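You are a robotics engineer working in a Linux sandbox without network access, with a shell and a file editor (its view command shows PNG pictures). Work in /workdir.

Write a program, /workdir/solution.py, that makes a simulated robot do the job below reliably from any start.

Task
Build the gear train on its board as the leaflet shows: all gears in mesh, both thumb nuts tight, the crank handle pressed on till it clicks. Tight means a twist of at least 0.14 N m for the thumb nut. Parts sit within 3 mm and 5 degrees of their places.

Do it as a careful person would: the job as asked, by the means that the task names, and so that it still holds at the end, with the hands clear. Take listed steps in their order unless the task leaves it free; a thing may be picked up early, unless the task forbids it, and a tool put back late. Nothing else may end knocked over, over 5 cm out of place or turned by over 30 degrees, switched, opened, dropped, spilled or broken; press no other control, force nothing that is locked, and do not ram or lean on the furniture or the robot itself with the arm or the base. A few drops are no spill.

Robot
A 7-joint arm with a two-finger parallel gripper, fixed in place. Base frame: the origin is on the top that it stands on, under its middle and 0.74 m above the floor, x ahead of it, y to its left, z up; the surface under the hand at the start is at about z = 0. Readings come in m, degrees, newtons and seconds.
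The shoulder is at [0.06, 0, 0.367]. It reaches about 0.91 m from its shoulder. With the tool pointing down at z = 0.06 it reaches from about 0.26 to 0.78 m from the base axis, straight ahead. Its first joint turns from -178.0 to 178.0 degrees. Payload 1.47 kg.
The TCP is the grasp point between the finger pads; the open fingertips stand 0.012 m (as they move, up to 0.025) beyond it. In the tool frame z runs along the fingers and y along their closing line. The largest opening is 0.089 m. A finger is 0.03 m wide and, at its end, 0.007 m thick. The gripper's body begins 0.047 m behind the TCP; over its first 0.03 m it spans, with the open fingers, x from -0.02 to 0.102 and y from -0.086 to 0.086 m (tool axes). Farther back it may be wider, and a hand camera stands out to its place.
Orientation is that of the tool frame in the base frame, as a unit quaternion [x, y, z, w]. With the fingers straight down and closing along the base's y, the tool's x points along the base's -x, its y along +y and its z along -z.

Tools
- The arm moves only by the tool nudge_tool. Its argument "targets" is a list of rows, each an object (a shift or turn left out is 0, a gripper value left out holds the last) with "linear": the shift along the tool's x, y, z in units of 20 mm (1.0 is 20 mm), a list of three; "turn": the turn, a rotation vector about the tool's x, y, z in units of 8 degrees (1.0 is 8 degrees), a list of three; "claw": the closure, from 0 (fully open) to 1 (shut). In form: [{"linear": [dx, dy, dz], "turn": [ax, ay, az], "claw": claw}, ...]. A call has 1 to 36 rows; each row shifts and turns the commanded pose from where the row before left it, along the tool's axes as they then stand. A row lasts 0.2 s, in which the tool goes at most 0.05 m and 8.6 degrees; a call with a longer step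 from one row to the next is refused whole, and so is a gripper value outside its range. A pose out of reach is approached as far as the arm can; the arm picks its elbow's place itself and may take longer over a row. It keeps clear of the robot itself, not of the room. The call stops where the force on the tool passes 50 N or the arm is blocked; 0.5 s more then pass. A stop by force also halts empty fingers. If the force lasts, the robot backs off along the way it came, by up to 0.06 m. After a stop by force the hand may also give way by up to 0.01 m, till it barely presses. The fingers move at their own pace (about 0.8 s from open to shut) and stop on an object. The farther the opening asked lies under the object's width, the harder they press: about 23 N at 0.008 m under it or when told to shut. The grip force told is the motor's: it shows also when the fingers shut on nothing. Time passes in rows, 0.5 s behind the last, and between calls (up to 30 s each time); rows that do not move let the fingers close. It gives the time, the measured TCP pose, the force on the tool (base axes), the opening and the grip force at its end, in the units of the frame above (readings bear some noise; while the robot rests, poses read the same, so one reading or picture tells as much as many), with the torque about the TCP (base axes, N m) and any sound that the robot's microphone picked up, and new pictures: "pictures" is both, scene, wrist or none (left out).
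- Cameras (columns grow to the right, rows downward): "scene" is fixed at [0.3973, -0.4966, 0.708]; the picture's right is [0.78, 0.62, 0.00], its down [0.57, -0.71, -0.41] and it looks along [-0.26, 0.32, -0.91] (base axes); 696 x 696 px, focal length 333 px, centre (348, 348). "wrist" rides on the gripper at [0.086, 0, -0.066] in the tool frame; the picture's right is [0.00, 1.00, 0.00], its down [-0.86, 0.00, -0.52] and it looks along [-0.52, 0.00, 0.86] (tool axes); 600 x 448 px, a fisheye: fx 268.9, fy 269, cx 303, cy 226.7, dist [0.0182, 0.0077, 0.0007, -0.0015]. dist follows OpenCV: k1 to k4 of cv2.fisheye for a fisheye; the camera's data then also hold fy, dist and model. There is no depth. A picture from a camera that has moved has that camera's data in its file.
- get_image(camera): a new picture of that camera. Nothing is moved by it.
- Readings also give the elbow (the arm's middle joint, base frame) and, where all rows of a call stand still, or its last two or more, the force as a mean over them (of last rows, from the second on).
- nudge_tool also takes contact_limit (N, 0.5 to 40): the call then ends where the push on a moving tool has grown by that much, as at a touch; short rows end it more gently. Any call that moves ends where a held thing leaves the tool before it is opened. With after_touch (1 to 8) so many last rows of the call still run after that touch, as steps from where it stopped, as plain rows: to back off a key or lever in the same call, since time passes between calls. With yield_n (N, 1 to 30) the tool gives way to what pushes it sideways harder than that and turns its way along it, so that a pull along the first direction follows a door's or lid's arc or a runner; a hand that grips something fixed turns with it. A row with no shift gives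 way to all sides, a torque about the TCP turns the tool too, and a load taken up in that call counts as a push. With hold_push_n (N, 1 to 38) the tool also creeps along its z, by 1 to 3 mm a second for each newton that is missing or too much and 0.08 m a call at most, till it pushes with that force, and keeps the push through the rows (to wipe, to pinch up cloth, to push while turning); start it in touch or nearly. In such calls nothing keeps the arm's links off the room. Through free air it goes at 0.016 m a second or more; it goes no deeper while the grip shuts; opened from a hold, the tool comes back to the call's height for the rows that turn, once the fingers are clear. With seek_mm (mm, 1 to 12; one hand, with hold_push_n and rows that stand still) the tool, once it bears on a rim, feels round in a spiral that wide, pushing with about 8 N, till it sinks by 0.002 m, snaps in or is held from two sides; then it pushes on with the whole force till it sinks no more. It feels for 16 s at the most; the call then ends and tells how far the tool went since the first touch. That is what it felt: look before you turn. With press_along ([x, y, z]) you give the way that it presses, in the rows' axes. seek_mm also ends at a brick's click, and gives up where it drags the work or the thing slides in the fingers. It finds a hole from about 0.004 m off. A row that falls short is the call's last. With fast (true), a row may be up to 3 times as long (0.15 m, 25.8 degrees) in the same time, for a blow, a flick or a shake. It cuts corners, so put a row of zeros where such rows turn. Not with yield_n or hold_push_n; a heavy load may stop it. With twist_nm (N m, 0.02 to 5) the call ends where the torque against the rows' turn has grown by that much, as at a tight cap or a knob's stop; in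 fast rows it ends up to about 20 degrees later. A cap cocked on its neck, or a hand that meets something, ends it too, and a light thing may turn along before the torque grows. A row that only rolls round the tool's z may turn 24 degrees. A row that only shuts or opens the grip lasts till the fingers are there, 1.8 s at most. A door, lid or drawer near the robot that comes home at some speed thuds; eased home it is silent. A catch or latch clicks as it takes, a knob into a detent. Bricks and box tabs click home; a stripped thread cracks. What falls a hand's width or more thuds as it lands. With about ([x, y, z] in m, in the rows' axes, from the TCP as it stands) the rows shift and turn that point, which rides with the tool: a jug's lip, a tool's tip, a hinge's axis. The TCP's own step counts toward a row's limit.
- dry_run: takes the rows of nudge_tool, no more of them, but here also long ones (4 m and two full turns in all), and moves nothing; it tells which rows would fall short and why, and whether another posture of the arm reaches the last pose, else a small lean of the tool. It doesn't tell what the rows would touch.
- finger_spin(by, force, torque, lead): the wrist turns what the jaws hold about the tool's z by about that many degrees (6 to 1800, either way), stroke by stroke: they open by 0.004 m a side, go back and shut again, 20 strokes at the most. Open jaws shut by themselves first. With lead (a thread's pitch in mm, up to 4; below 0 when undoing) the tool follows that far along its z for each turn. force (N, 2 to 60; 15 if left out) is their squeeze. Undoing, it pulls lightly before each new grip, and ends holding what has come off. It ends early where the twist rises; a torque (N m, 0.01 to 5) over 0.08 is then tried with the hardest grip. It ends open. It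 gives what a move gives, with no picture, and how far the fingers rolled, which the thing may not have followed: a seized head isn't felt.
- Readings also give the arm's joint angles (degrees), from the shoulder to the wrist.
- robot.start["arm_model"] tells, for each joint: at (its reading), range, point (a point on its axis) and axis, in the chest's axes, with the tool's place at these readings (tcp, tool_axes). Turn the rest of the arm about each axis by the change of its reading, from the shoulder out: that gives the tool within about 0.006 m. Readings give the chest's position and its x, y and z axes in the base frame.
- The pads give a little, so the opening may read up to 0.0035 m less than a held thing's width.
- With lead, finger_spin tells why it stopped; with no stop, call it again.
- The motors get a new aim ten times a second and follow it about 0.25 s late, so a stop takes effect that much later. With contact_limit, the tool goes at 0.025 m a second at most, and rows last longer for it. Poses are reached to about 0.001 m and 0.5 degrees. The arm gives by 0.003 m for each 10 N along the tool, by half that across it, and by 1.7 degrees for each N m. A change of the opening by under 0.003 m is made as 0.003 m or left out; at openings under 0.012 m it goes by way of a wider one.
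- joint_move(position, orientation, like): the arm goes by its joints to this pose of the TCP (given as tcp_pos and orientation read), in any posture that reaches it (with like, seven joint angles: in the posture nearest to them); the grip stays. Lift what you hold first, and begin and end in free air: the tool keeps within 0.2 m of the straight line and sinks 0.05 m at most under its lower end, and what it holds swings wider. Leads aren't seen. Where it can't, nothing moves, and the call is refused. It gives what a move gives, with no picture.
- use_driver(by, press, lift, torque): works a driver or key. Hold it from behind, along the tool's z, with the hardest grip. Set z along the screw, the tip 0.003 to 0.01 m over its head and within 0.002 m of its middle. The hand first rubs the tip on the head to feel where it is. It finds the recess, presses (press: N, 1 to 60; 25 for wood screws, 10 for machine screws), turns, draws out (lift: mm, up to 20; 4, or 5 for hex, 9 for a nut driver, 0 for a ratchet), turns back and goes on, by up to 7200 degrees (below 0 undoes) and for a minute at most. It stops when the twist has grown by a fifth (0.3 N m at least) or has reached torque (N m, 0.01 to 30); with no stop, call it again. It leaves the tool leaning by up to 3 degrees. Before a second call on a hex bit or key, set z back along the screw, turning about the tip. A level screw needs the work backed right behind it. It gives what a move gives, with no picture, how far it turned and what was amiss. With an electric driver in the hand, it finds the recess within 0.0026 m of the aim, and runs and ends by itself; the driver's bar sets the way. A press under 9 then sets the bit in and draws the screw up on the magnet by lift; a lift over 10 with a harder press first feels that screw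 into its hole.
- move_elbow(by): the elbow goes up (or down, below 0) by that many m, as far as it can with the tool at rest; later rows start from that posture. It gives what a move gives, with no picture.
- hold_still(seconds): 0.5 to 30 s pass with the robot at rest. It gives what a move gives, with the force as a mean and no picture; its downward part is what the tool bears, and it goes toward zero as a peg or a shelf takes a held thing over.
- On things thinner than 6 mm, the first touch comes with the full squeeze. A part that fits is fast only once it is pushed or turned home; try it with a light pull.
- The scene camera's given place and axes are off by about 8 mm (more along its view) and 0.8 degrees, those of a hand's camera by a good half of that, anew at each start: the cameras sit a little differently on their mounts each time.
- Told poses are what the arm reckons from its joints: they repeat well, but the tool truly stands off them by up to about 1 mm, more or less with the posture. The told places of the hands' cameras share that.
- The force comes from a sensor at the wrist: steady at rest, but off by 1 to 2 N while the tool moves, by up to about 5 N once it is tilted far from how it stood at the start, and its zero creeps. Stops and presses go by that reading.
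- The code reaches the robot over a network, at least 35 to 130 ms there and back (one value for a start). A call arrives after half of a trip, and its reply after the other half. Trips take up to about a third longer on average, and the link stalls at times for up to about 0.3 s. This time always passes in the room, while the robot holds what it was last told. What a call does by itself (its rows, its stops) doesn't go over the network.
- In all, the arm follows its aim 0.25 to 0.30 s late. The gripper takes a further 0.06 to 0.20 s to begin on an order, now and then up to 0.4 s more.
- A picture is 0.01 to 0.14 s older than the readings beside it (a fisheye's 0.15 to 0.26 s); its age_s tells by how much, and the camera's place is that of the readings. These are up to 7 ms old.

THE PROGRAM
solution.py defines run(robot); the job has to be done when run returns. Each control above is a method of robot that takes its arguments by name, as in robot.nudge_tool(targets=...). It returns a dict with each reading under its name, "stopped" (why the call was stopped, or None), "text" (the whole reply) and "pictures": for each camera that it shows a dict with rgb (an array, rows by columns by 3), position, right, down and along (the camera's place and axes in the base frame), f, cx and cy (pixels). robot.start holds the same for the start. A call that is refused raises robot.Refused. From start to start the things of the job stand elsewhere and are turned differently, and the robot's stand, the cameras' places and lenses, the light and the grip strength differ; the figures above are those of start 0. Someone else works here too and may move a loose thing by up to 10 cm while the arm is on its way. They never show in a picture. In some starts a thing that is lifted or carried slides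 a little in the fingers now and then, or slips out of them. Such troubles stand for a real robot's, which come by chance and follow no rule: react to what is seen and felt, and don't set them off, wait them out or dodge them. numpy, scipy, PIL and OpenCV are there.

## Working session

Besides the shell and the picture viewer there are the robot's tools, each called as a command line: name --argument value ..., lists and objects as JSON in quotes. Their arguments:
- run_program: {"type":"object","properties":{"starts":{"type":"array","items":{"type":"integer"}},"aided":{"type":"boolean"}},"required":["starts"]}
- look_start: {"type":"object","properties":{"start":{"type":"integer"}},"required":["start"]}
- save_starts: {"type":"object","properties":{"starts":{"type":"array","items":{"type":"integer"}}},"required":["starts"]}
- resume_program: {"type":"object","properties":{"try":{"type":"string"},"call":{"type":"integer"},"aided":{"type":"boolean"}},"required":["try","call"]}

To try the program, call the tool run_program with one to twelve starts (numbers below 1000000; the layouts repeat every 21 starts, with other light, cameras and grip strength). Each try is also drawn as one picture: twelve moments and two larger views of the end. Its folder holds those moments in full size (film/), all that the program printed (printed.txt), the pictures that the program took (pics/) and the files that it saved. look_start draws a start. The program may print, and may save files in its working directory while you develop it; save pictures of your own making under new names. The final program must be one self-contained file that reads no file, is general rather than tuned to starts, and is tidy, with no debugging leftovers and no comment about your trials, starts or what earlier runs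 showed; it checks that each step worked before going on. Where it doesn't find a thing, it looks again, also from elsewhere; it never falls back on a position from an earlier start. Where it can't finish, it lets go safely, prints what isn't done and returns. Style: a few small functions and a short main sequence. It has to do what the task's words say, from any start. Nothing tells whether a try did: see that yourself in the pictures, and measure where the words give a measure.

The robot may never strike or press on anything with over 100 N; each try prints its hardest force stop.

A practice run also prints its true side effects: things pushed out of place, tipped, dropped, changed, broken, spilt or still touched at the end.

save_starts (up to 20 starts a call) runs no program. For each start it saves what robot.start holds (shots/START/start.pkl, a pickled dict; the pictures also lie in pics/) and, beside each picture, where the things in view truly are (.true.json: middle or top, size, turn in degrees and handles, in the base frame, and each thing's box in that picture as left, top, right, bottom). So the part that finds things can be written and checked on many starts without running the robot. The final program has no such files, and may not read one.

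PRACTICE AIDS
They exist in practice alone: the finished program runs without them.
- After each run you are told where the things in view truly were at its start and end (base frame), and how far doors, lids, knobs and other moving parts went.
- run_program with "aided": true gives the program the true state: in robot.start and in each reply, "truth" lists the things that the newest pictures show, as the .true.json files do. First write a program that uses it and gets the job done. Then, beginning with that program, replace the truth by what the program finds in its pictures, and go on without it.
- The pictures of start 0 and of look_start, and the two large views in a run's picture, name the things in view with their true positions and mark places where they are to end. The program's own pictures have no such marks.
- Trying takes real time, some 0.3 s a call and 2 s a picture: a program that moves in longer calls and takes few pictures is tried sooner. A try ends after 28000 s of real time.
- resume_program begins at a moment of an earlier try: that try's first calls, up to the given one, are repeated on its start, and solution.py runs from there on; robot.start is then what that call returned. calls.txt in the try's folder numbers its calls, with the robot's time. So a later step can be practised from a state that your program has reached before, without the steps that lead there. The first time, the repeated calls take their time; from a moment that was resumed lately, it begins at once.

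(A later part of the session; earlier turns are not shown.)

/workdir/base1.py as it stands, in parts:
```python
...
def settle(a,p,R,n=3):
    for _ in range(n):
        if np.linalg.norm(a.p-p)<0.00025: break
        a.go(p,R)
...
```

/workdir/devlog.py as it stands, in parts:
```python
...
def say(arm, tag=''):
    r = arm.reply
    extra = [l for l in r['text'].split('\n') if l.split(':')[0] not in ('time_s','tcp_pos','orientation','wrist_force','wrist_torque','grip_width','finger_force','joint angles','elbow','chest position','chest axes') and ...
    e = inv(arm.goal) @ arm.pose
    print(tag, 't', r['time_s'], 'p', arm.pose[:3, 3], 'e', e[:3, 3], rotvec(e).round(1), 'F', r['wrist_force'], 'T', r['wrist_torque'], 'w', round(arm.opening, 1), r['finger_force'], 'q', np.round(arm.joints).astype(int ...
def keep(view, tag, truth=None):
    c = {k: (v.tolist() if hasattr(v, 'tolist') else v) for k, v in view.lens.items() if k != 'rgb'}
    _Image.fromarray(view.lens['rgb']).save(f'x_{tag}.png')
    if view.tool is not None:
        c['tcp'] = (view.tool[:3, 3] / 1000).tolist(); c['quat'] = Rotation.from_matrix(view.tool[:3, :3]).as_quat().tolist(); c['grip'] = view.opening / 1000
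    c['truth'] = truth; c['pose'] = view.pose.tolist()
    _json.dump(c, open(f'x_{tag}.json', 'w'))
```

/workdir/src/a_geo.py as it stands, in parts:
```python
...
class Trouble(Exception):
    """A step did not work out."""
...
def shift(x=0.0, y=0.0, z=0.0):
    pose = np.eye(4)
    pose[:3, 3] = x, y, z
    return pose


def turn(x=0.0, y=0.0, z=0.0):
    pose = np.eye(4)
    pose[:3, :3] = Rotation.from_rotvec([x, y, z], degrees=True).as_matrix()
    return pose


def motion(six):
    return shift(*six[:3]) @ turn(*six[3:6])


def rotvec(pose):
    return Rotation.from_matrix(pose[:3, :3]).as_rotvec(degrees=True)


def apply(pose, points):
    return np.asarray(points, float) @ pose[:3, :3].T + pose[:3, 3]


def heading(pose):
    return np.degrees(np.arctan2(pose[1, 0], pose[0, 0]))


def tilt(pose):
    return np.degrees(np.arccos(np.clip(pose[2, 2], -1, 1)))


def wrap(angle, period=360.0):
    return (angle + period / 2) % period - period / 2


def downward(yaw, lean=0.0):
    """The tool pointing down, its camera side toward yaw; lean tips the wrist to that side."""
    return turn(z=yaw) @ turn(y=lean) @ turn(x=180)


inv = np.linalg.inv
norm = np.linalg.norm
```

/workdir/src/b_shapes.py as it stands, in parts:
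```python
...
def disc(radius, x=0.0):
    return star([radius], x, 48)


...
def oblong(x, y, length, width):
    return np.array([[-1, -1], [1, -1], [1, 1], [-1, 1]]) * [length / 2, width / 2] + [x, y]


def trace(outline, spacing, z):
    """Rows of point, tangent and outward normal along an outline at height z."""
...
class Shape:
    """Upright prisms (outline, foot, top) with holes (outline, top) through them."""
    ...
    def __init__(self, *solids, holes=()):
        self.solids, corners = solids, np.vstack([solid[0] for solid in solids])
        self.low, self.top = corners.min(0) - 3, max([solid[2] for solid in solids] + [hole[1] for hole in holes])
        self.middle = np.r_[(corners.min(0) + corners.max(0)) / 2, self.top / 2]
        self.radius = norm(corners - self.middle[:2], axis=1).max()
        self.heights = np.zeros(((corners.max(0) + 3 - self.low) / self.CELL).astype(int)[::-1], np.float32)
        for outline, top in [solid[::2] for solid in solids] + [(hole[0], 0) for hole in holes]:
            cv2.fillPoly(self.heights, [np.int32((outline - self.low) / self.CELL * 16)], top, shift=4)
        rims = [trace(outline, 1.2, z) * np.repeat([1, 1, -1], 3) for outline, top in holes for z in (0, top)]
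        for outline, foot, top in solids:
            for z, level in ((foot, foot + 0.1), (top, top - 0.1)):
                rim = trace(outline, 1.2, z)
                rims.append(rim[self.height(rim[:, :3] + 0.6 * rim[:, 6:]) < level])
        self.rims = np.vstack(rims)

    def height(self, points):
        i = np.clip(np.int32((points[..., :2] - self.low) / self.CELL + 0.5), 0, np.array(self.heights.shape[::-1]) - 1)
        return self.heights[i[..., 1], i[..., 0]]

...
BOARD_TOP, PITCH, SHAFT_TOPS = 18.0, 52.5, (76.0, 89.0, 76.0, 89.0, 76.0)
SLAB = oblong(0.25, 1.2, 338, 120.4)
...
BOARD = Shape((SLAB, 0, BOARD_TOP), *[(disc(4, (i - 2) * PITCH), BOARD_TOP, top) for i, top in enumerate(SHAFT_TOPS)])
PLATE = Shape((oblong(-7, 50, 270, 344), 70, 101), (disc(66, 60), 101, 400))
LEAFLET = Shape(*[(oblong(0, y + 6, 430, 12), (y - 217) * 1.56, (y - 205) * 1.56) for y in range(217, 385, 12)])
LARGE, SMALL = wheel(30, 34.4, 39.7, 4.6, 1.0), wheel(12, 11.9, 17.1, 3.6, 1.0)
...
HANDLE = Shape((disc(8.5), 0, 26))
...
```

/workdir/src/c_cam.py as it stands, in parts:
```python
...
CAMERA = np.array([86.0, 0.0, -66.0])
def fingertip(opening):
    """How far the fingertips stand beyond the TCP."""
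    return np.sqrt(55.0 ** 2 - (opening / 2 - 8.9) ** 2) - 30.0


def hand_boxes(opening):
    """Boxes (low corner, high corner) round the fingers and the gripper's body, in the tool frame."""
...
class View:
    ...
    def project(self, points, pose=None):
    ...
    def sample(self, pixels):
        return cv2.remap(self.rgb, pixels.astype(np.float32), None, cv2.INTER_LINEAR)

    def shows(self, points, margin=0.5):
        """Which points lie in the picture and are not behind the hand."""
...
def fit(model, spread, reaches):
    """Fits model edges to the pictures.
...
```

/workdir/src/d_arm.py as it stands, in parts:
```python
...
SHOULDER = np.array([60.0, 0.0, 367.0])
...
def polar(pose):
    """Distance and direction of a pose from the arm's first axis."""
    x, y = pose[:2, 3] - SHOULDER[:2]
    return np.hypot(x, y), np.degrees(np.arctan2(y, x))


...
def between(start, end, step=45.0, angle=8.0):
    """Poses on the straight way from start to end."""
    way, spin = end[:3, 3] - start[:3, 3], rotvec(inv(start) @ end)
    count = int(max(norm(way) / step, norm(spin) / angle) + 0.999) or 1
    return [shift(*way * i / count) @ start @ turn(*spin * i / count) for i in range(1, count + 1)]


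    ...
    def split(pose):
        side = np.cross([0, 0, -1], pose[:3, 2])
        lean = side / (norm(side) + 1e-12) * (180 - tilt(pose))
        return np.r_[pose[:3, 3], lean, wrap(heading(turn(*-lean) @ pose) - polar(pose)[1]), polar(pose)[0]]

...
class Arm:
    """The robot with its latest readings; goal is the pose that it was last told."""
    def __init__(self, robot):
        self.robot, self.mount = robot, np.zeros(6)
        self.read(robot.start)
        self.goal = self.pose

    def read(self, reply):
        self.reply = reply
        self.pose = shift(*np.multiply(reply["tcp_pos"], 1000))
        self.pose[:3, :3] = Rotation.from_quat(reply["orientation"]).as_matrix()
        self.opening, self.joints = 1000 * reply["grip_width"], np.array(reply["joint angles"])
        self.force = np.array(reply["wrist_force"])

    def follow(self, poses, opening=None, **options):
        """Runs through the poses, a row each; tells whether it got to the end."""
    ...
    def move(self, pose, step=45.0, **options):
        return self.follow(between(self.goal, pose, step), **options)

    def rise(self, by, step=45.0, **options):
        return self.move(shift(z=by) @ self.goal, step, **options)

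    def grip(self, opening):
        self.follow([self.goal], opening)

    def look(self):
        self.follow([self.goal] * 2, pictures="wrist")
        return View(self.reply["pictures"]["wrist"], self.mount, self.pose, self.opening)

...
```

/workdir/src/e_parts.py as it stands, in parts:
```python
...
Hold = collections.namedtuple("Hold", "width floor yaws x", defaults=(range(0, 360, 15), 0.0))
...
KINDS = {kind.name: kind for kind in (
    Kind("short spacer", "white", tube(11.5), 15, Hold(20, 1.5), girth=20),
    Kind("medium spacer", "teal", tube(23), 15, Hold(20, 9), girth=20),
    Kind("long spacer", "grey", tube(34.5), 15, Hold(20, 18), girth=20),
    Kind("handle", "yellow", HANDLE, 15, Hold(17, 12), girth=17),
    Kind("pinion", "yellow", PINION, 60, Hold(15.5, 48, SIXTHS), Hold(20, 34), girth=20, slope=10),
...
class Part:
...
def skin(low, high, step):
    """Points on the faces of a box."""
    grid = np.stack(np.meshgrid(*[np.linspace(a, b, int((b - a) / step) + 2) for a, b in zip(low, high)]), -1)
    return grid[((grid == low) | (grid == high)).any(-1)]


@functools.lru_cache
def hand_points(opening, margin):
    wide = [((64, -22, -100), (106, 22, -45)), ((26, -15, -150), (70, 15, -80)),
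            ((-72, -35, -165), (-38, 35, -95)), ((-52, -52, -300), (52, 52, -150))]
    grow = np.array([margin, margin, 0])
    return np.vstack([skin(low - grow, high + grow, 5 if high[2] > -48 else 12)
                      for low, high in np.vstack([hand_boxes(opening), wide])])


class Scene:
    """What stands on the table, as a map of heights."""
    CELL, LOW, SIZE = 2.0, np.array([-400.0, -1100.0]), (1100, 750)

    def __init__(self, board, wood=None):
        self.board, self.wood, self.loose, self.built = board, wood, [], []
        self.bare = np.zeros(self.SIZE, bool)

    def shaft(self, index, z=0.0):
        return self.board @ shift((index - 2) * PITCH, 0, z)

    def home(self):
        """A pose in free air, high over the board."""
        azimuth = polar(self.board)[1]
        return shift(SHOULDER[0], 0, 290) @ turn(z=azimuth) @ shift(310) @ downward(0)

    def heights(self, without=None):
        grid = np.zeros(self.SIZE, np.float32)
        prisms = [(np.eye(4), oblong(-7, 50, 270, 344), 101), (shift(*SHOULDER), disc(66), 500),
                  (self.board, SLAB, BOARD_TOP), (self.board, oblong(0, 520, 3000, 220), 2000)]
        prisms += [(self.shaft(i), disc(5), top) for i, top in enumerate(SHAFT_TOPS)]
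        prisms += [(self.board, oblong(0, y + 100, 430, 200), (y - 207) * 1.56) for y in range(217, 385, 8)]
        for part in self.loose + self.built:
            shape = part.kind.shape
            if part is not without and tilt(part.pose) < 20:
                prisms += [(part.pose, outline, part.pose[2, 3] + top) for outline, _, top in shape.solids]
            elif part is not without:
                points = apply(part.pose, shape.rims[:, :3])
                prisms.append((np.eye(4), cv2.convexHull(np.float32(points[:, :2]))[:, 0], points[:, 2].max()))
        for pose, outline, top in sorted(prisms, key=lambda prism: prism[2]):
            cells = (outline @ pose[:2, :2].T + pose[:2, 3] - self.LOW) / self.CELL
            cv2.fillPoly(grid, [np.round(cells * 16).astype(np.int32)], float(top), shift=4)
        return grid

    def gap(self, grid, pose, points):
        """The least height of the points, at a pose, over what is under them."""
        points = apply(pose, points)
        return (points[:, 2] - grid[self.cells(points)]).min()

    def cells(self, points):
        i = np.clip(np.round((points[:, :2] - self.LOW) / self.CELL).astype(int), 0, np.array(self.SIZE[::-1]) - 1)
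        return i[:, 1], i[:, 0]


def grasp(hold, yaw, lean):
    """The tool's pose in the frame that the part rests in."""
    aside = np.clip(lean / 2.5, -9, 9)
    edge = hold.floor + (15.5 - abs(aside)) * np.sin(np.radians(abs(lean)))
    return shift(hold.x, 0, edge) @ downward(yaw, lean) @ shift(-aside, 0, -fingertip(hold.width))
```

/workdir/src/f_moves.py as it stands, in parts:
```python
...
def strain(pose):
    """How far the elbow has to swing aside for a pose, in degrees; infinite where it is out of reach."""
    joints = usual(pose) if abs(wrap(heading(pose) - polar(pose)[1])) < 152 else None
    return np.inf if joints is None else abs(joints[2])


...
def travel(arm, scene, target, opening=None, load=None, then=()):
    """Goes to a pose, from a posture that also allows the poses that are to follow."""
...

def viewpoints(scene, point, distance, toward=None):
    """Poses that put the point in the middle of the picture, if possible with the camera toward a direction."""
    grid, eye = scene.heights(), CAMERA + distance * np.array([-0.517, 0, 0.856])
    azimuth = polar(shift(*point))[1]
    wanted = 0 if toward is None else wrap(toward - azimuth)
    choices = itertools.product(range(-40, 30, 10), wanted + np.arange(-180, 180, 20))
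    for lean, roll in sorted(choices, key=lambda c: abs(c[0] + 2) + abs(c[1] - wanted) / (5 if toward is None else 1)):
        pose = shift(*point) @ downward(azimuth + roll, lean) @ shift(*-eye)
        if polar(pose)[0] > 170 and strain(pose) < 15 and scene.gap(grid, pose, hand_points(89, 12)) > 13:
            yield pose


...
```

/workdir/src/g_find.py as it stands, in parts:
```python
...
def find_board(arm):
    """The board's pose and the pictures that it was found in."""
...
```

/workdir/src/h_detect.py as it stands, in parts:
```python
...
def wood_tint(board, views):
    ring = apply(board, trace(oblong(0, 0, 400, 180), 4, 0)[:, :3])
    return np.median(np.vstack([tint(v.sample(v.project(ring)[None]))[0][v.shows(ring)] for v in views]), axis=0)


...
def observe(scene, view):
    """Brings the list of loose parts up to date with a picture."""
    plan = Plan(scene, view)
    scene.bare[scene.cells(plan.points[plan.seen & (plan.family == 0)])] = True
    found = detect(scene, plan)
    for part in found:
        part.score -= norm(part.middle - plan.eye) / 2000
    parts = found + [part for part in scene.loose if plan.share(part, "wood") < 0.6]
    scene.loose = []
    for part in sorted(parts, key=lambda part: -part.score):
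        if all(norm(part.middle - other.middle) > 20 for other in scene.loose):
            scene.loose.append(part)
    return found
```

```bash
cd /workdir; python - <<'EOF'
s=open('src/h_detect.py').read()
s=s.replace('''        if all(norm(part.middle - other.middle) > 20 for other in scene.loose):
''','''        if all(norm(part.middle - other.middle) > other.kind.shape.width / 2 + 8 for other in scene.loose):
''')
s+='''def survey(arm, scene, kind=None):
    """Looks the table over, from where the hand is; with a kind, only till one of them is seen."""
    grid = scene.heights()
    spots = apply(scene.board, [(x, y, 0) for x in range(-570, 601, 90) for y in range(-300, 331, 90)])
    spots = spots[(grid[scene.cells(spots)] < 60) & (spots[:, 0] > -40) & (norm(spots - SHOULDER, axis=1) < 920)]
    while len(spots) and not any(part.kind is kind and part.score > 0.45 for part in scene.loose):
        nearest = norm(spots - arm.pose[:3, 3], axis=1).argmin()
        aim = (spots[nearest] + spots[norm(spots - spots[nearest], axis=1) < 200].mean(0)) / 2
        view, spots = view_of(arm, scene, aim, 270), np.delete(spots, nearest, 0)
        if view:
            keep(view, 's')  # DEV
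            observe(scene, view)
            around = spots[:, None] + np.insert(disc(55)[::6], 2, 0, axis=1)
            spots = spots[~(view.shows(around).all(1) & (norm(spots - view.pose[:3, 3], axis=1) < 330))]


# ---------------------------------------------------------------- measuring

def refine(view, edges, base, tail, spread, reaches=(6, 4, 3, 2, 1.5)):
    """Moves base so that the edges at base @ tail fit the picture; gives the share that fits and the new base."""
    x, share = fit(lambda x: [(view, view.pose, base @ motion(x) @ tail, edges)], spread, reaches)
    return share, base @ motion(x)


def best(results):
    return max(results, key=lambda result: result[0])


def measure(view, part, slack, rise):
    """Fits a resting part to a picture; it may be off by slack sideways and by rise in height."""
    edges, tail, period = part.kind.shape.edges, part.rest.pose, part.rest.period
    share, frame = refine(view, edges, part.frame, tail, [slack, slack, rise, 0, 0, 8 * (period > 60)])
    for yaws in [range(0, 60, 4)] * (period == 60) + [[0]]:
        share, frame = best(refine(view, edges, frame @ turn(z=yaw), tail, [0.5, 0.5, rise / 4, 0, 0, 3 * (period > 15)],
                                   [2, 1.5]) for yaw in yaws)
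    part.frame = frame
    return share


def board_in(view, scene):
    """The small move that takes the board to where this picture shows it."""
    share, board = refine(view, board_edges, scene.board, np.eye(4), [1, 1, 0.5, 0, 0, 0.2], [4, 3, 2, 1.5])
    print('    board', round(share, 2), (inv(scene.board) @ board)[:3, 3])  # DEV
    return board @ inv(scene.board) if share > 0.25 else np.eye(4)


def hole_shows(view, handle, height):
    """Whether the handle's end at that height has a dark middle."""
    middle, rim = (view.sample(view.project(apply(handle.pose, np.insert(disc(radius), 2, height, axis=1)))[None]).mean()
                   for radius in (1.3, 5.8))
    print('    hole', height, middle / rim)  # DEV
    return middle < 0.75 * rim


def orient(arm, scene, handle):
    """Turns the frame of the lying handle so that its foot is the end with the hole."""
    for _ in range(2):
        view = view_of(arm, scene, handle.middle, 170, heading(handle.frame), 25)
        if view and measure(view, handle, 1, 0.5) > 0.3 and apply(inv(handle.frame), view.pose[:3, 3])[0] > 70:
            keep(view, 'hole', handle)  # DEV
            handle.frame = handle.frame @ turn(z=0 if hole_shows(view, handle, 0) else 180)
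            return
        handle.frame = handle.frame @ turn(z=180)
    raise Trouble("the ends of the handle cannot be seen")


def locate(arm, scene, kind):
    """Finds a loose part of a kind and measures it from close by."""
    for attempt in range(10):
        if not any(part.kind is kind for part in scene.loose):
            survey(arm, scene, kind)
        guess = max((part for part in scene.loose if part.kind is kind), key=lambda part: part.score, default=None)
        if guess is None:
            break
        view = view_of(arm, scene, guess.middle, 170, polar(guess.frame)[1] + 110 * wrap(attempt, 3) if attempt else None)
        for part in observe(scene, view) if view else ():
            if part.kind is kind and norm(part.middle - guess.middle) < 30:
                share = measure(view, part, 3, 0.2)
                print('  located', kind.name, part.lying, 'score %.2f share %.2f' % (part.score, share), part.middle, heading(part.frame))  # DEV
                keep(view, 'near', part)  # DEV
                if share > 0.35:
                    return part
        for part in scene.loose:
            part.score -= 0.15 * (part.kind is kind and norm(part.middle - guess.middle) < 30)
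        scene.loose = [part for part in scene.loose if part.score > 0.25]
    raise Trouble(f"no {kind.name} was found")


'''
open('src/h_detect.py','w').write(s)

s=open('src/b_shapes.py').read()
s=s.replace("        self.radius = norm(corners - self.middle[:2], axis=1).max()\n","        self.radius, self.width = norm(corners - self.middle[:2], axis=1).max(), np.ptp(corners[:, 1])\n")
open('src/b_shapes.py','w').write(s)

s=open('src/e_parts.py').read()
a=s.index('@functools.lru_cache'); b=s.index('class Scene')
s=s[:a]+'''@functools.lru_cache
def hand_points(opening, margin):
    """Points on the hand, its camera and the wrist, grown by a margin except toward the gap between the fingers."""
    wide = [((64, -22, -100), (106, 22, -45)), ((26, -15, -150), (70, 15, -80)),
            ((-72, -35, -165), (-38, 35, -95)), ((-52, -52, -300), (52, 52, -150))]
    return np.vstack([skin(low - [margin, margin * (low[1] < 0), 0], high + [margin, margin * (high[1] > 0), 0],
                           5 if high[2] > -48 else 12) for low, high in np.vstack([hand_boxes(opening), wide])])


'''+s[b:]
s=s.replace("def heights(self, without=None):","def heights(self):").replace("if part is not without and tilt(part.pose) < 20:","if tilt(part.pose) < 20:").replace("elif part is not without:","else:")
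s=s.replace('''        prisms = [(np.eye(4), oblong(-7, 50, 270, 344), 101), (shift(*SHOULDER), disc(66), 500),
                  (self.board, SLAB, BOARD_TOP), (self.board, oblong(0, 520, 3000, 220), 2000)]
        prisms += [(self.shaft(i), disc(5), top) for i, top in enumerate(SHAFT_TOPS)]
        prisms += [(self.board, oblong(0, y + 100, 430, 200), (y - 207) * 1.56) for y in range(217, 385, 8)]
        for part in self.loose + self.built:
            shape = part.kind.shape
            if tilt(part.pose) < 20:
                prisms += [(part.pose, outline, part.pose[2, 3] + top) for outline, _, top in shape.solids]
            else:
                points = apply(part.pose, shape.rims[:, :3])
''','''        things = [(PLATE, np.eye(4)), (BOARD, self.board), (LEAFLET, self.board), (WALL, self.board)]
        prisms = []
        for shape, pose in things + [(part.kind.shape, part.pose) for part in self.loose + self.built]:
            if tilt(pose) < 20:
                prisms += [(pose, outline, pose[2, 3] + top) for outline, _, top in shape.solids]
            else:
                points = apply(pose, shape.rims[:, :3])
''')
a=s.index('def grasp(')
s=s[:a]
open('src/e_parts.py','w').write(s)

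s=open('src/b_shapes.py').read()
a=s.index('        self.heights = np.zeros'); b=s.index('    def height(')
s=s[:a]+'''
    @functools.cached_property
    def heights(self):
        heights = np.zeros((2 * (self.middle[:2] - self.low) / self.CELL).astype(int)[::-1], np.float32)
        for outline, top in [solid[::2] for solid in self.solids] + [(hole[0], 0) for hole in self.holes]:
            cv2.fillPoly(heights, [np.int32((outline - self.low) / self.CELL * 16)], top, shift=4)
        return heights

    @functools.cached_property
    def rims(self):
        rims = [trace(outline, 1.2, z) * np.repeat([1, 1, -1], 3) for outline, top in self.holes for z in (0, top)]
        for outline, foot, top in self.solids:
            for z, level in ((foot, foot + 0.1), (top, top - 0.1)):
                rim = trace(outline, 1.2, z)
                rims.append(rim[self.height(rim[:, :3] + 0.6 * rim[:, 6:]) < level])
        return np.vstack(rims)

'''+s[b:]
s=s.replace("self.solids, corners = solids, np","self.solids, self.holes, corners = solids, holes, np")
s=s.replace("LEAFLET = Shape(*[(oblong(0, y + 6, 430, 12), (y - 217) * 1.56, (y - 205) * 1.56) for y in range(217, 385, 12)])","LEAFLET = Shape(*[(oblong(0, (y + 410) / 2, 430, 410 - y), 0, (y - 207) * 1.56) for y in range(217, 385, 8)])\nWALL = Shape((oblong(0, 520, 3000, 220), 0, 2000))")
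open('src/b_shapes.py','w').write(s)

s=open('src/f_moves.py').read()
a=s.index('def viewpoints')
s=s[:a]+'''def viewpoints(scene, point, distance, toward, leaning):
    """Poses that show the point, if possible with the camera toward a direction and the hand leaning so far."""
    grid, eye = scene.heights(), CAMERA + distance * np.array([-0.4, 0, 0.917])
    azimuth = polar(shift(*point))[1]
    wanted = 0 if toward is None else wrap(toward - azimuth)
    choices = itertools.product(range(-45, 40, 10), wanted + np.arange(-180, 180, 20))
    sight = np.linspace(CAMERA, eye, 30)[:-7]
    for lean, roll in sorted(choices, key=lambda c: abs(c[0] - leaning) + abs(c[1] - wanted) / (5 if toward is None else 1)):
        pose = shift(*point) @ downward(azimuth + roll, lean) @ shift(*-eye)
        if (polar(pose)[0] > 170 and scene.gap(grid, pose, hand_points(89, 12)) > 13
                and scene.gap(grid, pose, sight) > 0 and strain(pose) < 15):
            yield pose


def view_of(arm, scene, point, distance, toward=None, leaning=-3):
    for pose in itertools.islice(viewpoints(scene, point, distance, toward, leaning), 4):
        with contextlib.suppress(Trouble):
            travel(arm, scene, pose, 89)
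            return arm.look()
    return None


'''
open('src/f_moves.py','w').write(s)

s=open('src/d_arm.py').read()
s=s.replace('''    def grip(self, opening):''','''    def settle(self, pose):
        """Makes up for what the arm is off a pose nearby."""
        for _ in range(3):
            error = pose @ inv(self.pose)
            if norm(pose[:3, 3] - self.pose[:3, 3]) > 0.25 or norm(rotvec(error)) > 0.4:
                self.move(error @ self.goal, 6)

    def grip(self, opening):''')
open('src/d_arm.py','w').write(s.rstrip('\n')+'\n\n\n')
EOF
cat > src/i_plan.py <<'EOF'
# ---------------------------------------------------------------- choosing grasps

PLAY = 11  # the fingers pass a part this much wider than they hold it
LEANS = sorted(range(-65, 50, 5), key=abs)
# The tool's pose at the pick, the width held, and the part's pose in the tool's frame and where it is to go.
Grasp = collections.namedtuple("Grasp", "tool width inside goal")


def hold_pose(hold, yaw, lean):
    """The tool's pose in the frame that the part rests in."""
    aside = np.clip(lean / 2.5, -9, 9)
    edge = hold.floor + (15.5 - abs(aside)) * np.sin(np.radians(abs(lean)))
    return shift(hold.x, 0, edge) @ downward(yaw, lean) @ shift(-aside, 0, -fingertip(hold.width))


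class Planner:
    """Rates poses of the hand by their room and by the arm's posture."""

    def __init__(self, scene):
        self.scene, self.grid, self.known = scene, scene.heights(), {}

    def short(self, tool, width, margin=2):
        """How much higher than the pose the hand has to stay."""
        return max(0.4 - self.scene.gap(self.grid, tool, hand_points(round(width + PLAY), margin)), 0)

    def cost(self, tool, width, hover, drop=0.0):
        """The cost of coming down to a pose by hover, and letting go at most drop above it."""
        key = (*np.round(tool[:3, 3] / 2), *np.round(tool[:3, :2].ravel() * 30), width)
        if key not in self.known:
            short = self.short(tool, width) if tool[2, 2] < -0.4 else np.inf
            self.known[key] = np.inf if short > drop else (
                short + sum(cost for margin, cost in ((5, 20), (10, 6)) if self.short(tool, width, margin) > short + 2)
                + max(strain(tool), strain(shift(z=hover) @ tool)) / 2 + abs(wrap(heading(tool) - polar(tool)[1])) / 15)
        return self.known[key]

    def goal(self, goals, inside, width, hover, drop):
        """The cheapest of the goals for a held part, with its cost."""
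        return min(((self.cost(goal @ inv(inside), width, hover, drop), goal) for goal in goals), key=lambda c: c[0])

    def grasp(self, part, holds, goals, hover, drop, leans=LEANS):
        """The cheapest way to take a part to one of the goals, or None."""
        least, chosen = 150.0, None
        for lean, (rank, hold) in itertools.product(leans, enumerate(holds)):
            for yaw in hold.yaws:
                tool, cost = part.frame @ hold_pose(hold, yaw, lean), abs(lean) + 15 * rank
                if cost < least:
                    cost += self.cost(tool, hold.width, 40)
                if cost < least:
                    more, goal = self.goal(goals, inv(tool) @ part.pose, hold.width, hover, drop)
                    if cost + more < least:
                        least, chosen = cost + more, Grasp(tool, hold.width, inv(tool) @ part.pose, goal)
        print('    grasp cost', round(least), chosen and (round(180 - tilt(chosen.tool)), round(wrap(heading(chosen.tool) - polar(chosen.tool)[1])), chosen.width))  # DEV
        return chosen


def free_spots(scene, kind, near):
    """Poses on bare table, within easy reach, at which a part could stand."""
    room = cv2.distanceTransform(np.uint8(cv2.morphologyEx(np.uint8(scene.bare), cv2.MORPH_CLOSE, np.ones((5, 5)))
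                                          & (scene.heights() == 0)), cv2.DIST_L2, 3) * scene.CELL
    spots = np.array([(SHOULDER[0] + r * np.cos(a), r * np.sin(a), 0)
                      for r in range(300, 600, 20) for a in np.radians(np.arange(-90, 91, 3))])
    room = room[scene.cells(spots)] - kind.shape.radius
    cost = (norm(spots - near, axis=1) / 4 + abs(norm(spots[:, :2] - SHOULDER[:2], axis=1) - 470) / 2
            + 4 * (65 - room).clip(0) + 1e6 * (room < 15))
    while cost.min() < 1e6:
        spot = spots[cost.argmin()]
        cost[norm(spots - spot, axis=1) < 70] = 1e6
        yield [shift(*spot) @ turn(z=yaw) for yaw in range(0, 360, 15)]


EOF
cat > src/j_hand.py <<'EOF'
# ---------------------------------------------------------------- handling parts

class Held:
    """A part between the fingers; inside is its pose in the tool's frame."""

    def __init__(self, kind, inside, width):
        self.kind, self.inside, self.width = kind, inside, width

    def check(self, arm):
        if abs(arm.opening + 1 - self.width) > 3.5:
            raise Trouble(f"the {self.kind.name} is not in the fingers")

    def carry(self, arm, scene, goal, height, down_to=None):
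        """Takes the part to that height over a goal."""
        tool = goal @ inv(self.inside)
        then = [] if down_to is None else between(shift(z=height) @ tool, shift(z=down_to) @ tool)
        travel(arm, scene, shift(z=height) @ tool, None, apply(self.inside, self.kind.shape.rims[::3, :3]), then)
        self.check(arm)

    def measure(self, view):
        """Finds how the part sits in the fingers now; it may have swung between the pads."""
        pads = view.tool @ shift(np.clip(self.inside[0, 3], -6, 6), 0, fingertip(self.width) - 6)
        tail, edges, results = inv(pads) @ view.tool @ self.inside, self.kind.shape.edges, []
        for swing in (0, -8, 8, -16, 16, -25, 25):
            spread = [3, 0.4, 3, 1, 4, 2] if swing else [1, 0.4, 0.7, 0.5, 1, 2]
            share, base = refine(view, edges, pads @ turn(y=swing), tail, spread, (10, 7, 5, 3, 2, 1.5)[2 * (swing == 0):])
            results.append((share - 0.07 * (swing != 0), base))
        share, base = best(results)
        change = inv(self.inside) @ inv(view.tool) @ base @ tail  # DEV
        print('    in hand', np.array([r[0] for r in results]), (inv(view.tool) @ base @ tail - self.inside)[:3, 3], rotvec(inv(pads) @ base))  # DEV
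        keep(view, 'held', (self.kind.name, view.tool @ self.inside, base @ tail))  # DEV
        if share > 0.25:
            self.inside = inv(view.tool) @ base @ tail


def pick(arm, scene, part, grasp):
    height = max(part.middle[2] * 2 - grasp.tool[2, 3] + 32, 15)
    above = shift(z=height) @ grasp.tool
    travel(arm, scene, above, grasp.width + PLAY, then=between(above, grasp.tool))
    arm.settle(above)
    if not arm.rise(-height, 2.5, contact_limit=8) and arm.pose[2, 3] > grasp.tool[2, 3] + 2:
        say(arm, '    pick stopped')  # DEV
        raise Trouble(f"something is in the way of the {part.kind.name}")
    arm.grip(0)
    say(arm, '    gripped')  # DEV
    inside = inv(arm.pose) @ part.pose
    inside[1, 3] = grasp.inside[1, 3]
    arm.held = Held(part.kind, inside, grasp.width)
    arm.held.check(arm)
    scene.loose = [other for other in scene.loose if norm(other.middle - part.middle) > 15]
    arm.rise(12, 6)


def lower(arm, height, slow=4.0, limit=6):
    """Brings the held part's foot down to a height, slowly over the last bit; gives what is left at a touch."""
    def left():
        return (arm.pose @ arm.held.inside)[2, 3] - height

    if left() < slow + 1 or arm.rise(slow - left(), 2.5, contact_limit=limit + 2):
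        arm.rise(-max(left(), 0), 1.0, contact_limit=limit)
    say(arm, '    lowered, left %.1f' % left())  # DEV
    arm.held.check(arm)
    return left()


def release(arm):
    arm.grip(arm.held.width + PLAY)
    arm.held = None
    arm.rise(25, 8)


def set_down(arm, scene, goals):
    """Stands the held part on the table at the handiest of the goals."""
    held, planner = arm.held, Planner(scene)
    for height in (30, 15):
        cost, goal = planner.goal(goals, held.inside, held.width, 40, 15)
        if cost == np.inf:
            raise Trouble(f"the {held.kind.name} cannot be set down there")
        held.carry(arm, scene, goal, height, 0)
        if height == 30:
            held.measure(arm.look())
    lower(arm, goal[2, 3] + planner.short(goal @ inv(held.inside), held.width) - 0.3)
    release(arm)
    scene.loose.append(Part(held.kind, goal, score=0.9))


def let_go(arm, scene):
    """Frees the hand after a mishap; what it still holds is stood on the table."""
    if arm.held and arm.opening > 3:
        arm.held.width = arm.opening + 1
        for goals in itertools.islice(free_spots(scene, arm.held.kind, arm.pose[:3, 3]), 5):
            with contextlib.suppress(Trouble):
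                return set_down(arm, scene, goals)
        lower(arm, 0)
        release(arm)
    arm.held = None


def restand(arm, scene, part):
    """Stands a part upright on a free spot, from where it can be taken as it has to be."""
    planner = Planner(scene)
    for goals in itertools.islice(free_spots(scene, part.kind, part.middle), 4):
        grasp = planner.grasp(part, part.rest.holds, goals, 40, 3)
        if grasp:
            pick(arm, scene, part, grasp)
            return set_down(arm, scene, goals)
    raise Trouble(f"the {part.kind.name} cannot be grasped where it is")


EOF
cat > src/k_build.py <<'EOF'
# ---------------------------------------------------------------- building

# A part goes onto a shaft with its foot at a height, turned to about yaw, so that it suits its mate.
Step = collections.namedtuple("Step", "name shaft foot yaw mate", defaults=(0.0, None))
STEPS = (Step("short spacer", 2, 21), Step("medium spacer", 3, 21), Step("long spacer", 4, 21),
         Step("pinion", 0, 21), Step("blue gear", 1, 21, 42, "pinion"), Step("red gear", 2, 32.5, 37, "blue gear"),
         Step("green gear", 3, 44, 39, "red gear"), Step("output gear", 4, 55.5, 2, "green gear"),
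         Step("medium spacer", 1, 43), Step("short spacer", 2, 54.5), Step("bridge bar", 2, 66),
         Step("thumb nut", 1, 76.5), Step("thumb nut", 3, 76.5),
         Step("crank", 0, 68, 180, "pinion"), Step("handle", 0, 78, 0, "crank"),
         Step("pointer", 4, 67.5, 0, "output gear"))


def built(scene, name):
    return next(part for part in scene.built if part.kind.name == name)


def seats(scene, step):
    """The poses that the part may end in, and how far above them it starts to go on."""
    yaw, seat, top = step.yaw, scene.shaft(step.shaft, step.foot), SHAFT_TOPS[step.shaft]
    if step.mate:
        mate = built(scene, step.mate)
        turned = heading(inv(scene.board) @ mate.pose)
        if step.name == "handle":
            seat, top = seat @ turn(z=turned) @ shift(28), 90
        elif step.name.endswith("gear"):
            yaw += wrap(6 - 0.4 * turned - yaw, 12)
        else:
            yaw, top = yaw + wrap(turned - yaw, 60), 79.5
    top = max(SHAFT_TOPS) if step.name == "bridge bar" else top
    return [seat @ turn(z=yaw + more) for more in range(0, 360, KINDS[step.name].rests[0].period)], top - step.foot


def inspect(arm, scene, part):
    """Looks at a part on the board; gives how much higher it sits than it should, or None if it is not there."""
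    for side in (90, -90, 0):
        view = view_of(arm, scene, part.middle, 170, heading(scene.board) + side, 5)
        if view:
            view.pose = inv(board_in(view, scene)) @ view.pose
            trials = [Part(part.kind, shift(z=lift) @ part.frame) for lift in (0, 5, 10)]
            share, found = best((measure(view, trial, 0.3, 2), trial) for trial in trials)
            print('  inspected', part.kind.name, 'share %.2f' % share, (inv(part.frame) @ found.frame)[:3, 3], 'yaw', heading(inv(scene.board) @ found.frame))  # DEV
            keep(view, 'seat', found)  # DEV
            if share > 0.3:
                part.frame = part.frame @ turn(z=heading(inv(part.frame) @ found.frame))
                return found.frame[2, 3] - part.frame[2, 3]
    return None


def align(arm, scene, step, goals, depth):
    """Brings the held part just over its shaft by the picture; gives its seat and how low the hand can take it."""
    held, planner, moved = arm.held, Planner(scene), np.inf
    for _ in range(4):
        cost, goal = planner.goal(goals, held.inside, held.width, depth + 12, max(depth - 8, 0))
        tool = goal @ inv(held.inside)
        if cost == np.inf or (step.name == "thumb nut" and tilt(tool) < 176):
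            break
        short = planner.short(tool, held.width)
        if moved < 3:
            arm.settle(shift(z=depth + 2) @ offset @ tool)
            return goal, short
        held.carry(arm, scene, goal, depth + 12, short)
        view, before = arm.look(), held.inside
        held.check(arm)
        held.measure(view)
        offset, moved = board_in(view, scene), max(norm(rotvec(inv(before) @ held.inside)) / 2, norm((before - held.inside)[:3, 3]))
    raise Trouble(f"the {step.name} has slid in the fingers")


def feel(arm, push):
    """Feels round for the hole and pushes the held part down as far as it goes."""
    down = (inv(arm.pose)[:3, :3] @ [0, 0, -1]).tolist()
    arm.follow([arm.goal] * 3, hold_push_n=push, seek_mm=3, press_along=down)
    say(arm, '    felt')  # DEV
    arm.goal = arm.pose


def thread(arm, scene, step):
    """Puts the held part over its shaft and takes it down to its seat."""
    goals, depth = seats(scene, step)
    enter = 1.2 if step.name == "thumb nut" else 4
    for attempt in range(3):
        goal, short = align(arm, scene, step, goals, depth)
        top = goal[2, 3] + depth
        if lower(arm, top - enter - 1.5, 10) > 1.5 and attempt:
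            feel(arm, 4)
        if (arm.pose @ arm.held.inside)[2, 3] < top - enter:
            break
        arm.rise(6, 3)
    else:
        raise Trouble(f"the {step.name} does not go onto its shaft")
    if step.name != "thumb nut":
        axis = shift(*(arm.pose @ arm.held.inside)[:3, 3])
        for twist in (3, -6, 9, -12, 0):
            left = lower(arm, goal[2, 3] + short, 12 if step.name.endswith("gear") else 4)
            if left < 1.5 or step.name in ("handle", "bridge bar"):
                break
            arm.move(axis @ turn(z=twist) @ inv(axis) @ arm.goal)
    return goal


def tighten(arm):
    """Spins the held nut down its thread until it is tight."""
    for _ in range(6):
        arm.read(arm.robot.finger_spin(by=1800, lead=1.25, torque=0.2))
        say(arm, '    spun')  # DEV
        arm.goal = arm.pose
        if "twist" in arm.reply["text"]:
            return
    raise Trouble("the thumb nut does not get tight")


def press(arm, scene, seat):
    """Presses the handle home with the shut fingertips."""
    planner, top = Planner(scene), Hold(0, HANDLE.top - 2)
    tool = min((seat @ hold_pose(top, yaw, lean) for lean in range(-20, 25, 10) for yaw in top.yaws),
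               key=lambda tool: planner.cost(tool, 0, 20) + 180 - tilt(tool))
    travel(arm, scene, shift(z=20) @ tool, 0, then=[tool])
    arm.settle(shift(z=15) @ tool)
    arm.rise(-25, 1.0, contact_limit=30)
    say(arm, '    pressed')  # DEV
    clicked = "click" in arm.reply["text"]
    arm.rise(20, 5)
    return clicked


def fetch(arm, scene, step):
    """Picks up the step's part so that it can be put on; one that lies badly is stood up elsewhere first."""
    goals, depth = seats(scene, step)
    for _ in range(3):
        part = locate(arm, scene, KINDS[step.name])
        if part.lying and step.name == "handle":
            orient(arm, scene, part)
        grasp = None if part.lying else Planner(scene).grasp(part, part.rest.holds[:1], goals, depth + 12, max(depth - 8, 0),
                                                             [0] if step.name == "thumb nut" else LEANS)
        if grasp:
            return pick(arm, scene, part, grasp)
        restand(arm, scene, part)
    raise Trouble(f"the {step.name} cannot be held the right way")


def install(arm, scene, step):
    if step.mate and not step.name.endswith("gear"):
        inspect(arm, scene, built(scene, step.mate))
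    fetch(arm, scene, step)
    seat = thread(arm, scene, step)
    if step.name == "thumb nut":
        tighten(arm)
    part = Part(KINDS[step.name], seat)
    release(arm)
    if step.name == "handle":
        press(arm, scene, seat)
    scene.built.append(part)
    high = inspect(arm, scene, part)
    if high is None:
        scene.built.remove(part)
        raise Trouble(f"the {step.name} is not on its shaft")


def run(robot):
    dev_start(robot)  # DEV
    arm = Arm(robot)
    board, views = find_board(arm)
    scene = Scene(board, wood_tint(board, views))
    for view in views:
        observe(scene, view)
    survey(arm, scene)
    for step in STEPS:
        for attempt in range(5):
            print('STEP', step.name, step.shaft, attempt, 't', arm.reply['time_s']); dev_state(arm, scene)  # DEV
            try:
                install(arm, scene, step)
                break
            except Trouble as trouble:
                print('TROUBLE', trouble); say(arm, '   ')  # DEV
                let_go(arm, scene)
        else:
            print("Not done:", step.name)
            break
    travel(arm, scene, scene.home())
    dev_end(arm, scene)  # DEV
EOF
sed -i 's/self.robot, self.mount = robot, np.zeros(6)/self.robot, self.mount, self.held = robot, np.zeros(6), None/' src/d_arm.py
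python - <<'EOF'
s=open('/workdir/devlog.py').read()
a=s.index('def keep')
s=s[:a]+'''_N=[0]
def keep(view, tag, what=None):
    c = {k: (v.tolist() if hasattr(v, 'tolist') else v) for k, v in view.lens.items() if k != 'rgb'}
    _N[0]+=1; name='x_%03d_%s'%(_N[0],tag)
    _Image.fromarray(view.lens['rgb']).save(name+'.png')
    if view.tool is not None:
        c['tcp'] = (view.tool[:3, 3] / 1000).tolist(); c['quat'] = Rotation.from_matrix(view.tool[:3, :3]).as_quat().tolist(); c['grip'] = view.opening / 1000
    if isinstance(what, Part): what=(what.kind.name, what.pose)
    if what: c['what']=[what[0]]+[p.tolist() for p in what[1:]]
    c['pose'] = view.pose.tolist()
    _json.dump(c, open(name+'.json', 'w'))
    if what: print('      ->',name)
def dev_start(robot):
    import sys
    global _out
    _out=sys.stdout; sys.stdout=open('log.txt','w',buffering=1)
def dev_state(arm, scene):
    import pickle
    _N[0]+=0
    pickle.dump(dict(t=arm.reply['time_s'],mount=arm.mount,board=scene.board,wood=scene.wood,bare=np.packbits(scene.bare),loose=[(p.kind.name,p.frame,p.lying,p.score) for p in scene.loose],built=[(p.kind.name,p.frame) for p in scene.built]),open('state_%04d.pkl'%arm.reply['time_s'],'wb'))
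def dev_end(arm, scene):
    import sys
    sys.stdout.flush(); sys.stdout=_out
    L=open('log.txt').read().split('\\n')
    print('built',len(scene.built),'|',' | '.join(l[:70] for l in L if l.startswith(('TROUBLE','Not done')))[:600])
'''
open('/workdir/devlog.py','w').write(s)
EOF
./mk.sh devlog.py
```

```text
1308 solution.py
```

run_program --starts '[2]'

```text
start 2: the program ran to its end; ended at 1273 s after 638 calls; force stops 0; side effects: none; picture: runs/014_start2/film.png
truly, at the start (base frame, m): drive pinion middle [0.373, -0.166, 0.029], turned -30.0 degrees; double gear middle [0.488, 0.08, 0.011], turned -105.0 degrees; double gear middle [0.2, -0.058, 0.011], turned -39.0 degrees; double gear middle [0.269, 0.083, 0.011], turned -21.0 degrees; output gear middle [0.338, -0.041, 0.012], turned -75.0 degrees; short spacer middle [0.28, -0.585, 0.006], turned 176.0 degrees; short spacer middle [0.233, -0.659, 0.006], turned 76.0 degrees; medium spacer middle [0.151, -0.305, 0.012], turned -170.0 degrees; medium spacer middle [0.299, -0.544, 0.012], turned -128.0 degrees; long spacer middle [0.433, -0.382, 0.017], turned -26.0 degrees; bridge bar middle [0.12, -0.491, 0.005], turned -96.0 degrees; hand crank middle [0.186, -0.58, 0.011], turned 153.0 degrees; output pointer middle [0.435, -0.708, 0.005], turned -110.0 degrees; thumb nut middle [0.399, -0.258, 0.007], turned -34.0 degrees; thumb nut middle [0.558, -0.587, 0.007], turned 100.0 degrees; crank handle middle [0.424, -0.483, 0.009], turned 143.0 degrees
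truly, at the end (base frame, m): drive pinion middle [0.26, -0.195, 0.05], turned -28.0 degrees; double gear middle [0.26, -0.247, 0.032], turned -169.0 degrees; double gear middle [0.26, -0.3, 0.043], turned -113.0 degrees; double gear middle [0.26, -0.353, 0.055], turned -111.0 degrees; output gear middle [0.26, -0.405, 0.068], turned -147.0 degrees; bridge bar middle [0.26, -0.3, 0.071], turned -90.0 degrees; hand crank middle [0.259, -0.183, 0.079], turned 92.0 degrees; output pointer middle [0.435, -0.708, 0.005], turned -110.0 degrees; thumb nut middle [0.26, -0.247, 0.084], turned 161.0 degrees; thumb nut middle [0.26, -0.353, 0.084], turned -139.0 degrees; crank handle middle [0.424, -0.483, 0.009], turned 143.0 degrees; gear train leaflet middle [0.589, -0.304, 0.133], turned -87.0 degrees
built 14 | TROUBLE no medium spacer was found | TROUBLE the handle cannot be grasped where it is | TROUBLE the handle cannot be grasped where it is | TROUBLE the handle cannot be grasped where it is | TROUBLE the handle cannot be grasped where it is | TROUBLE the handle cannot be grasped where it is | Not done: handle
```

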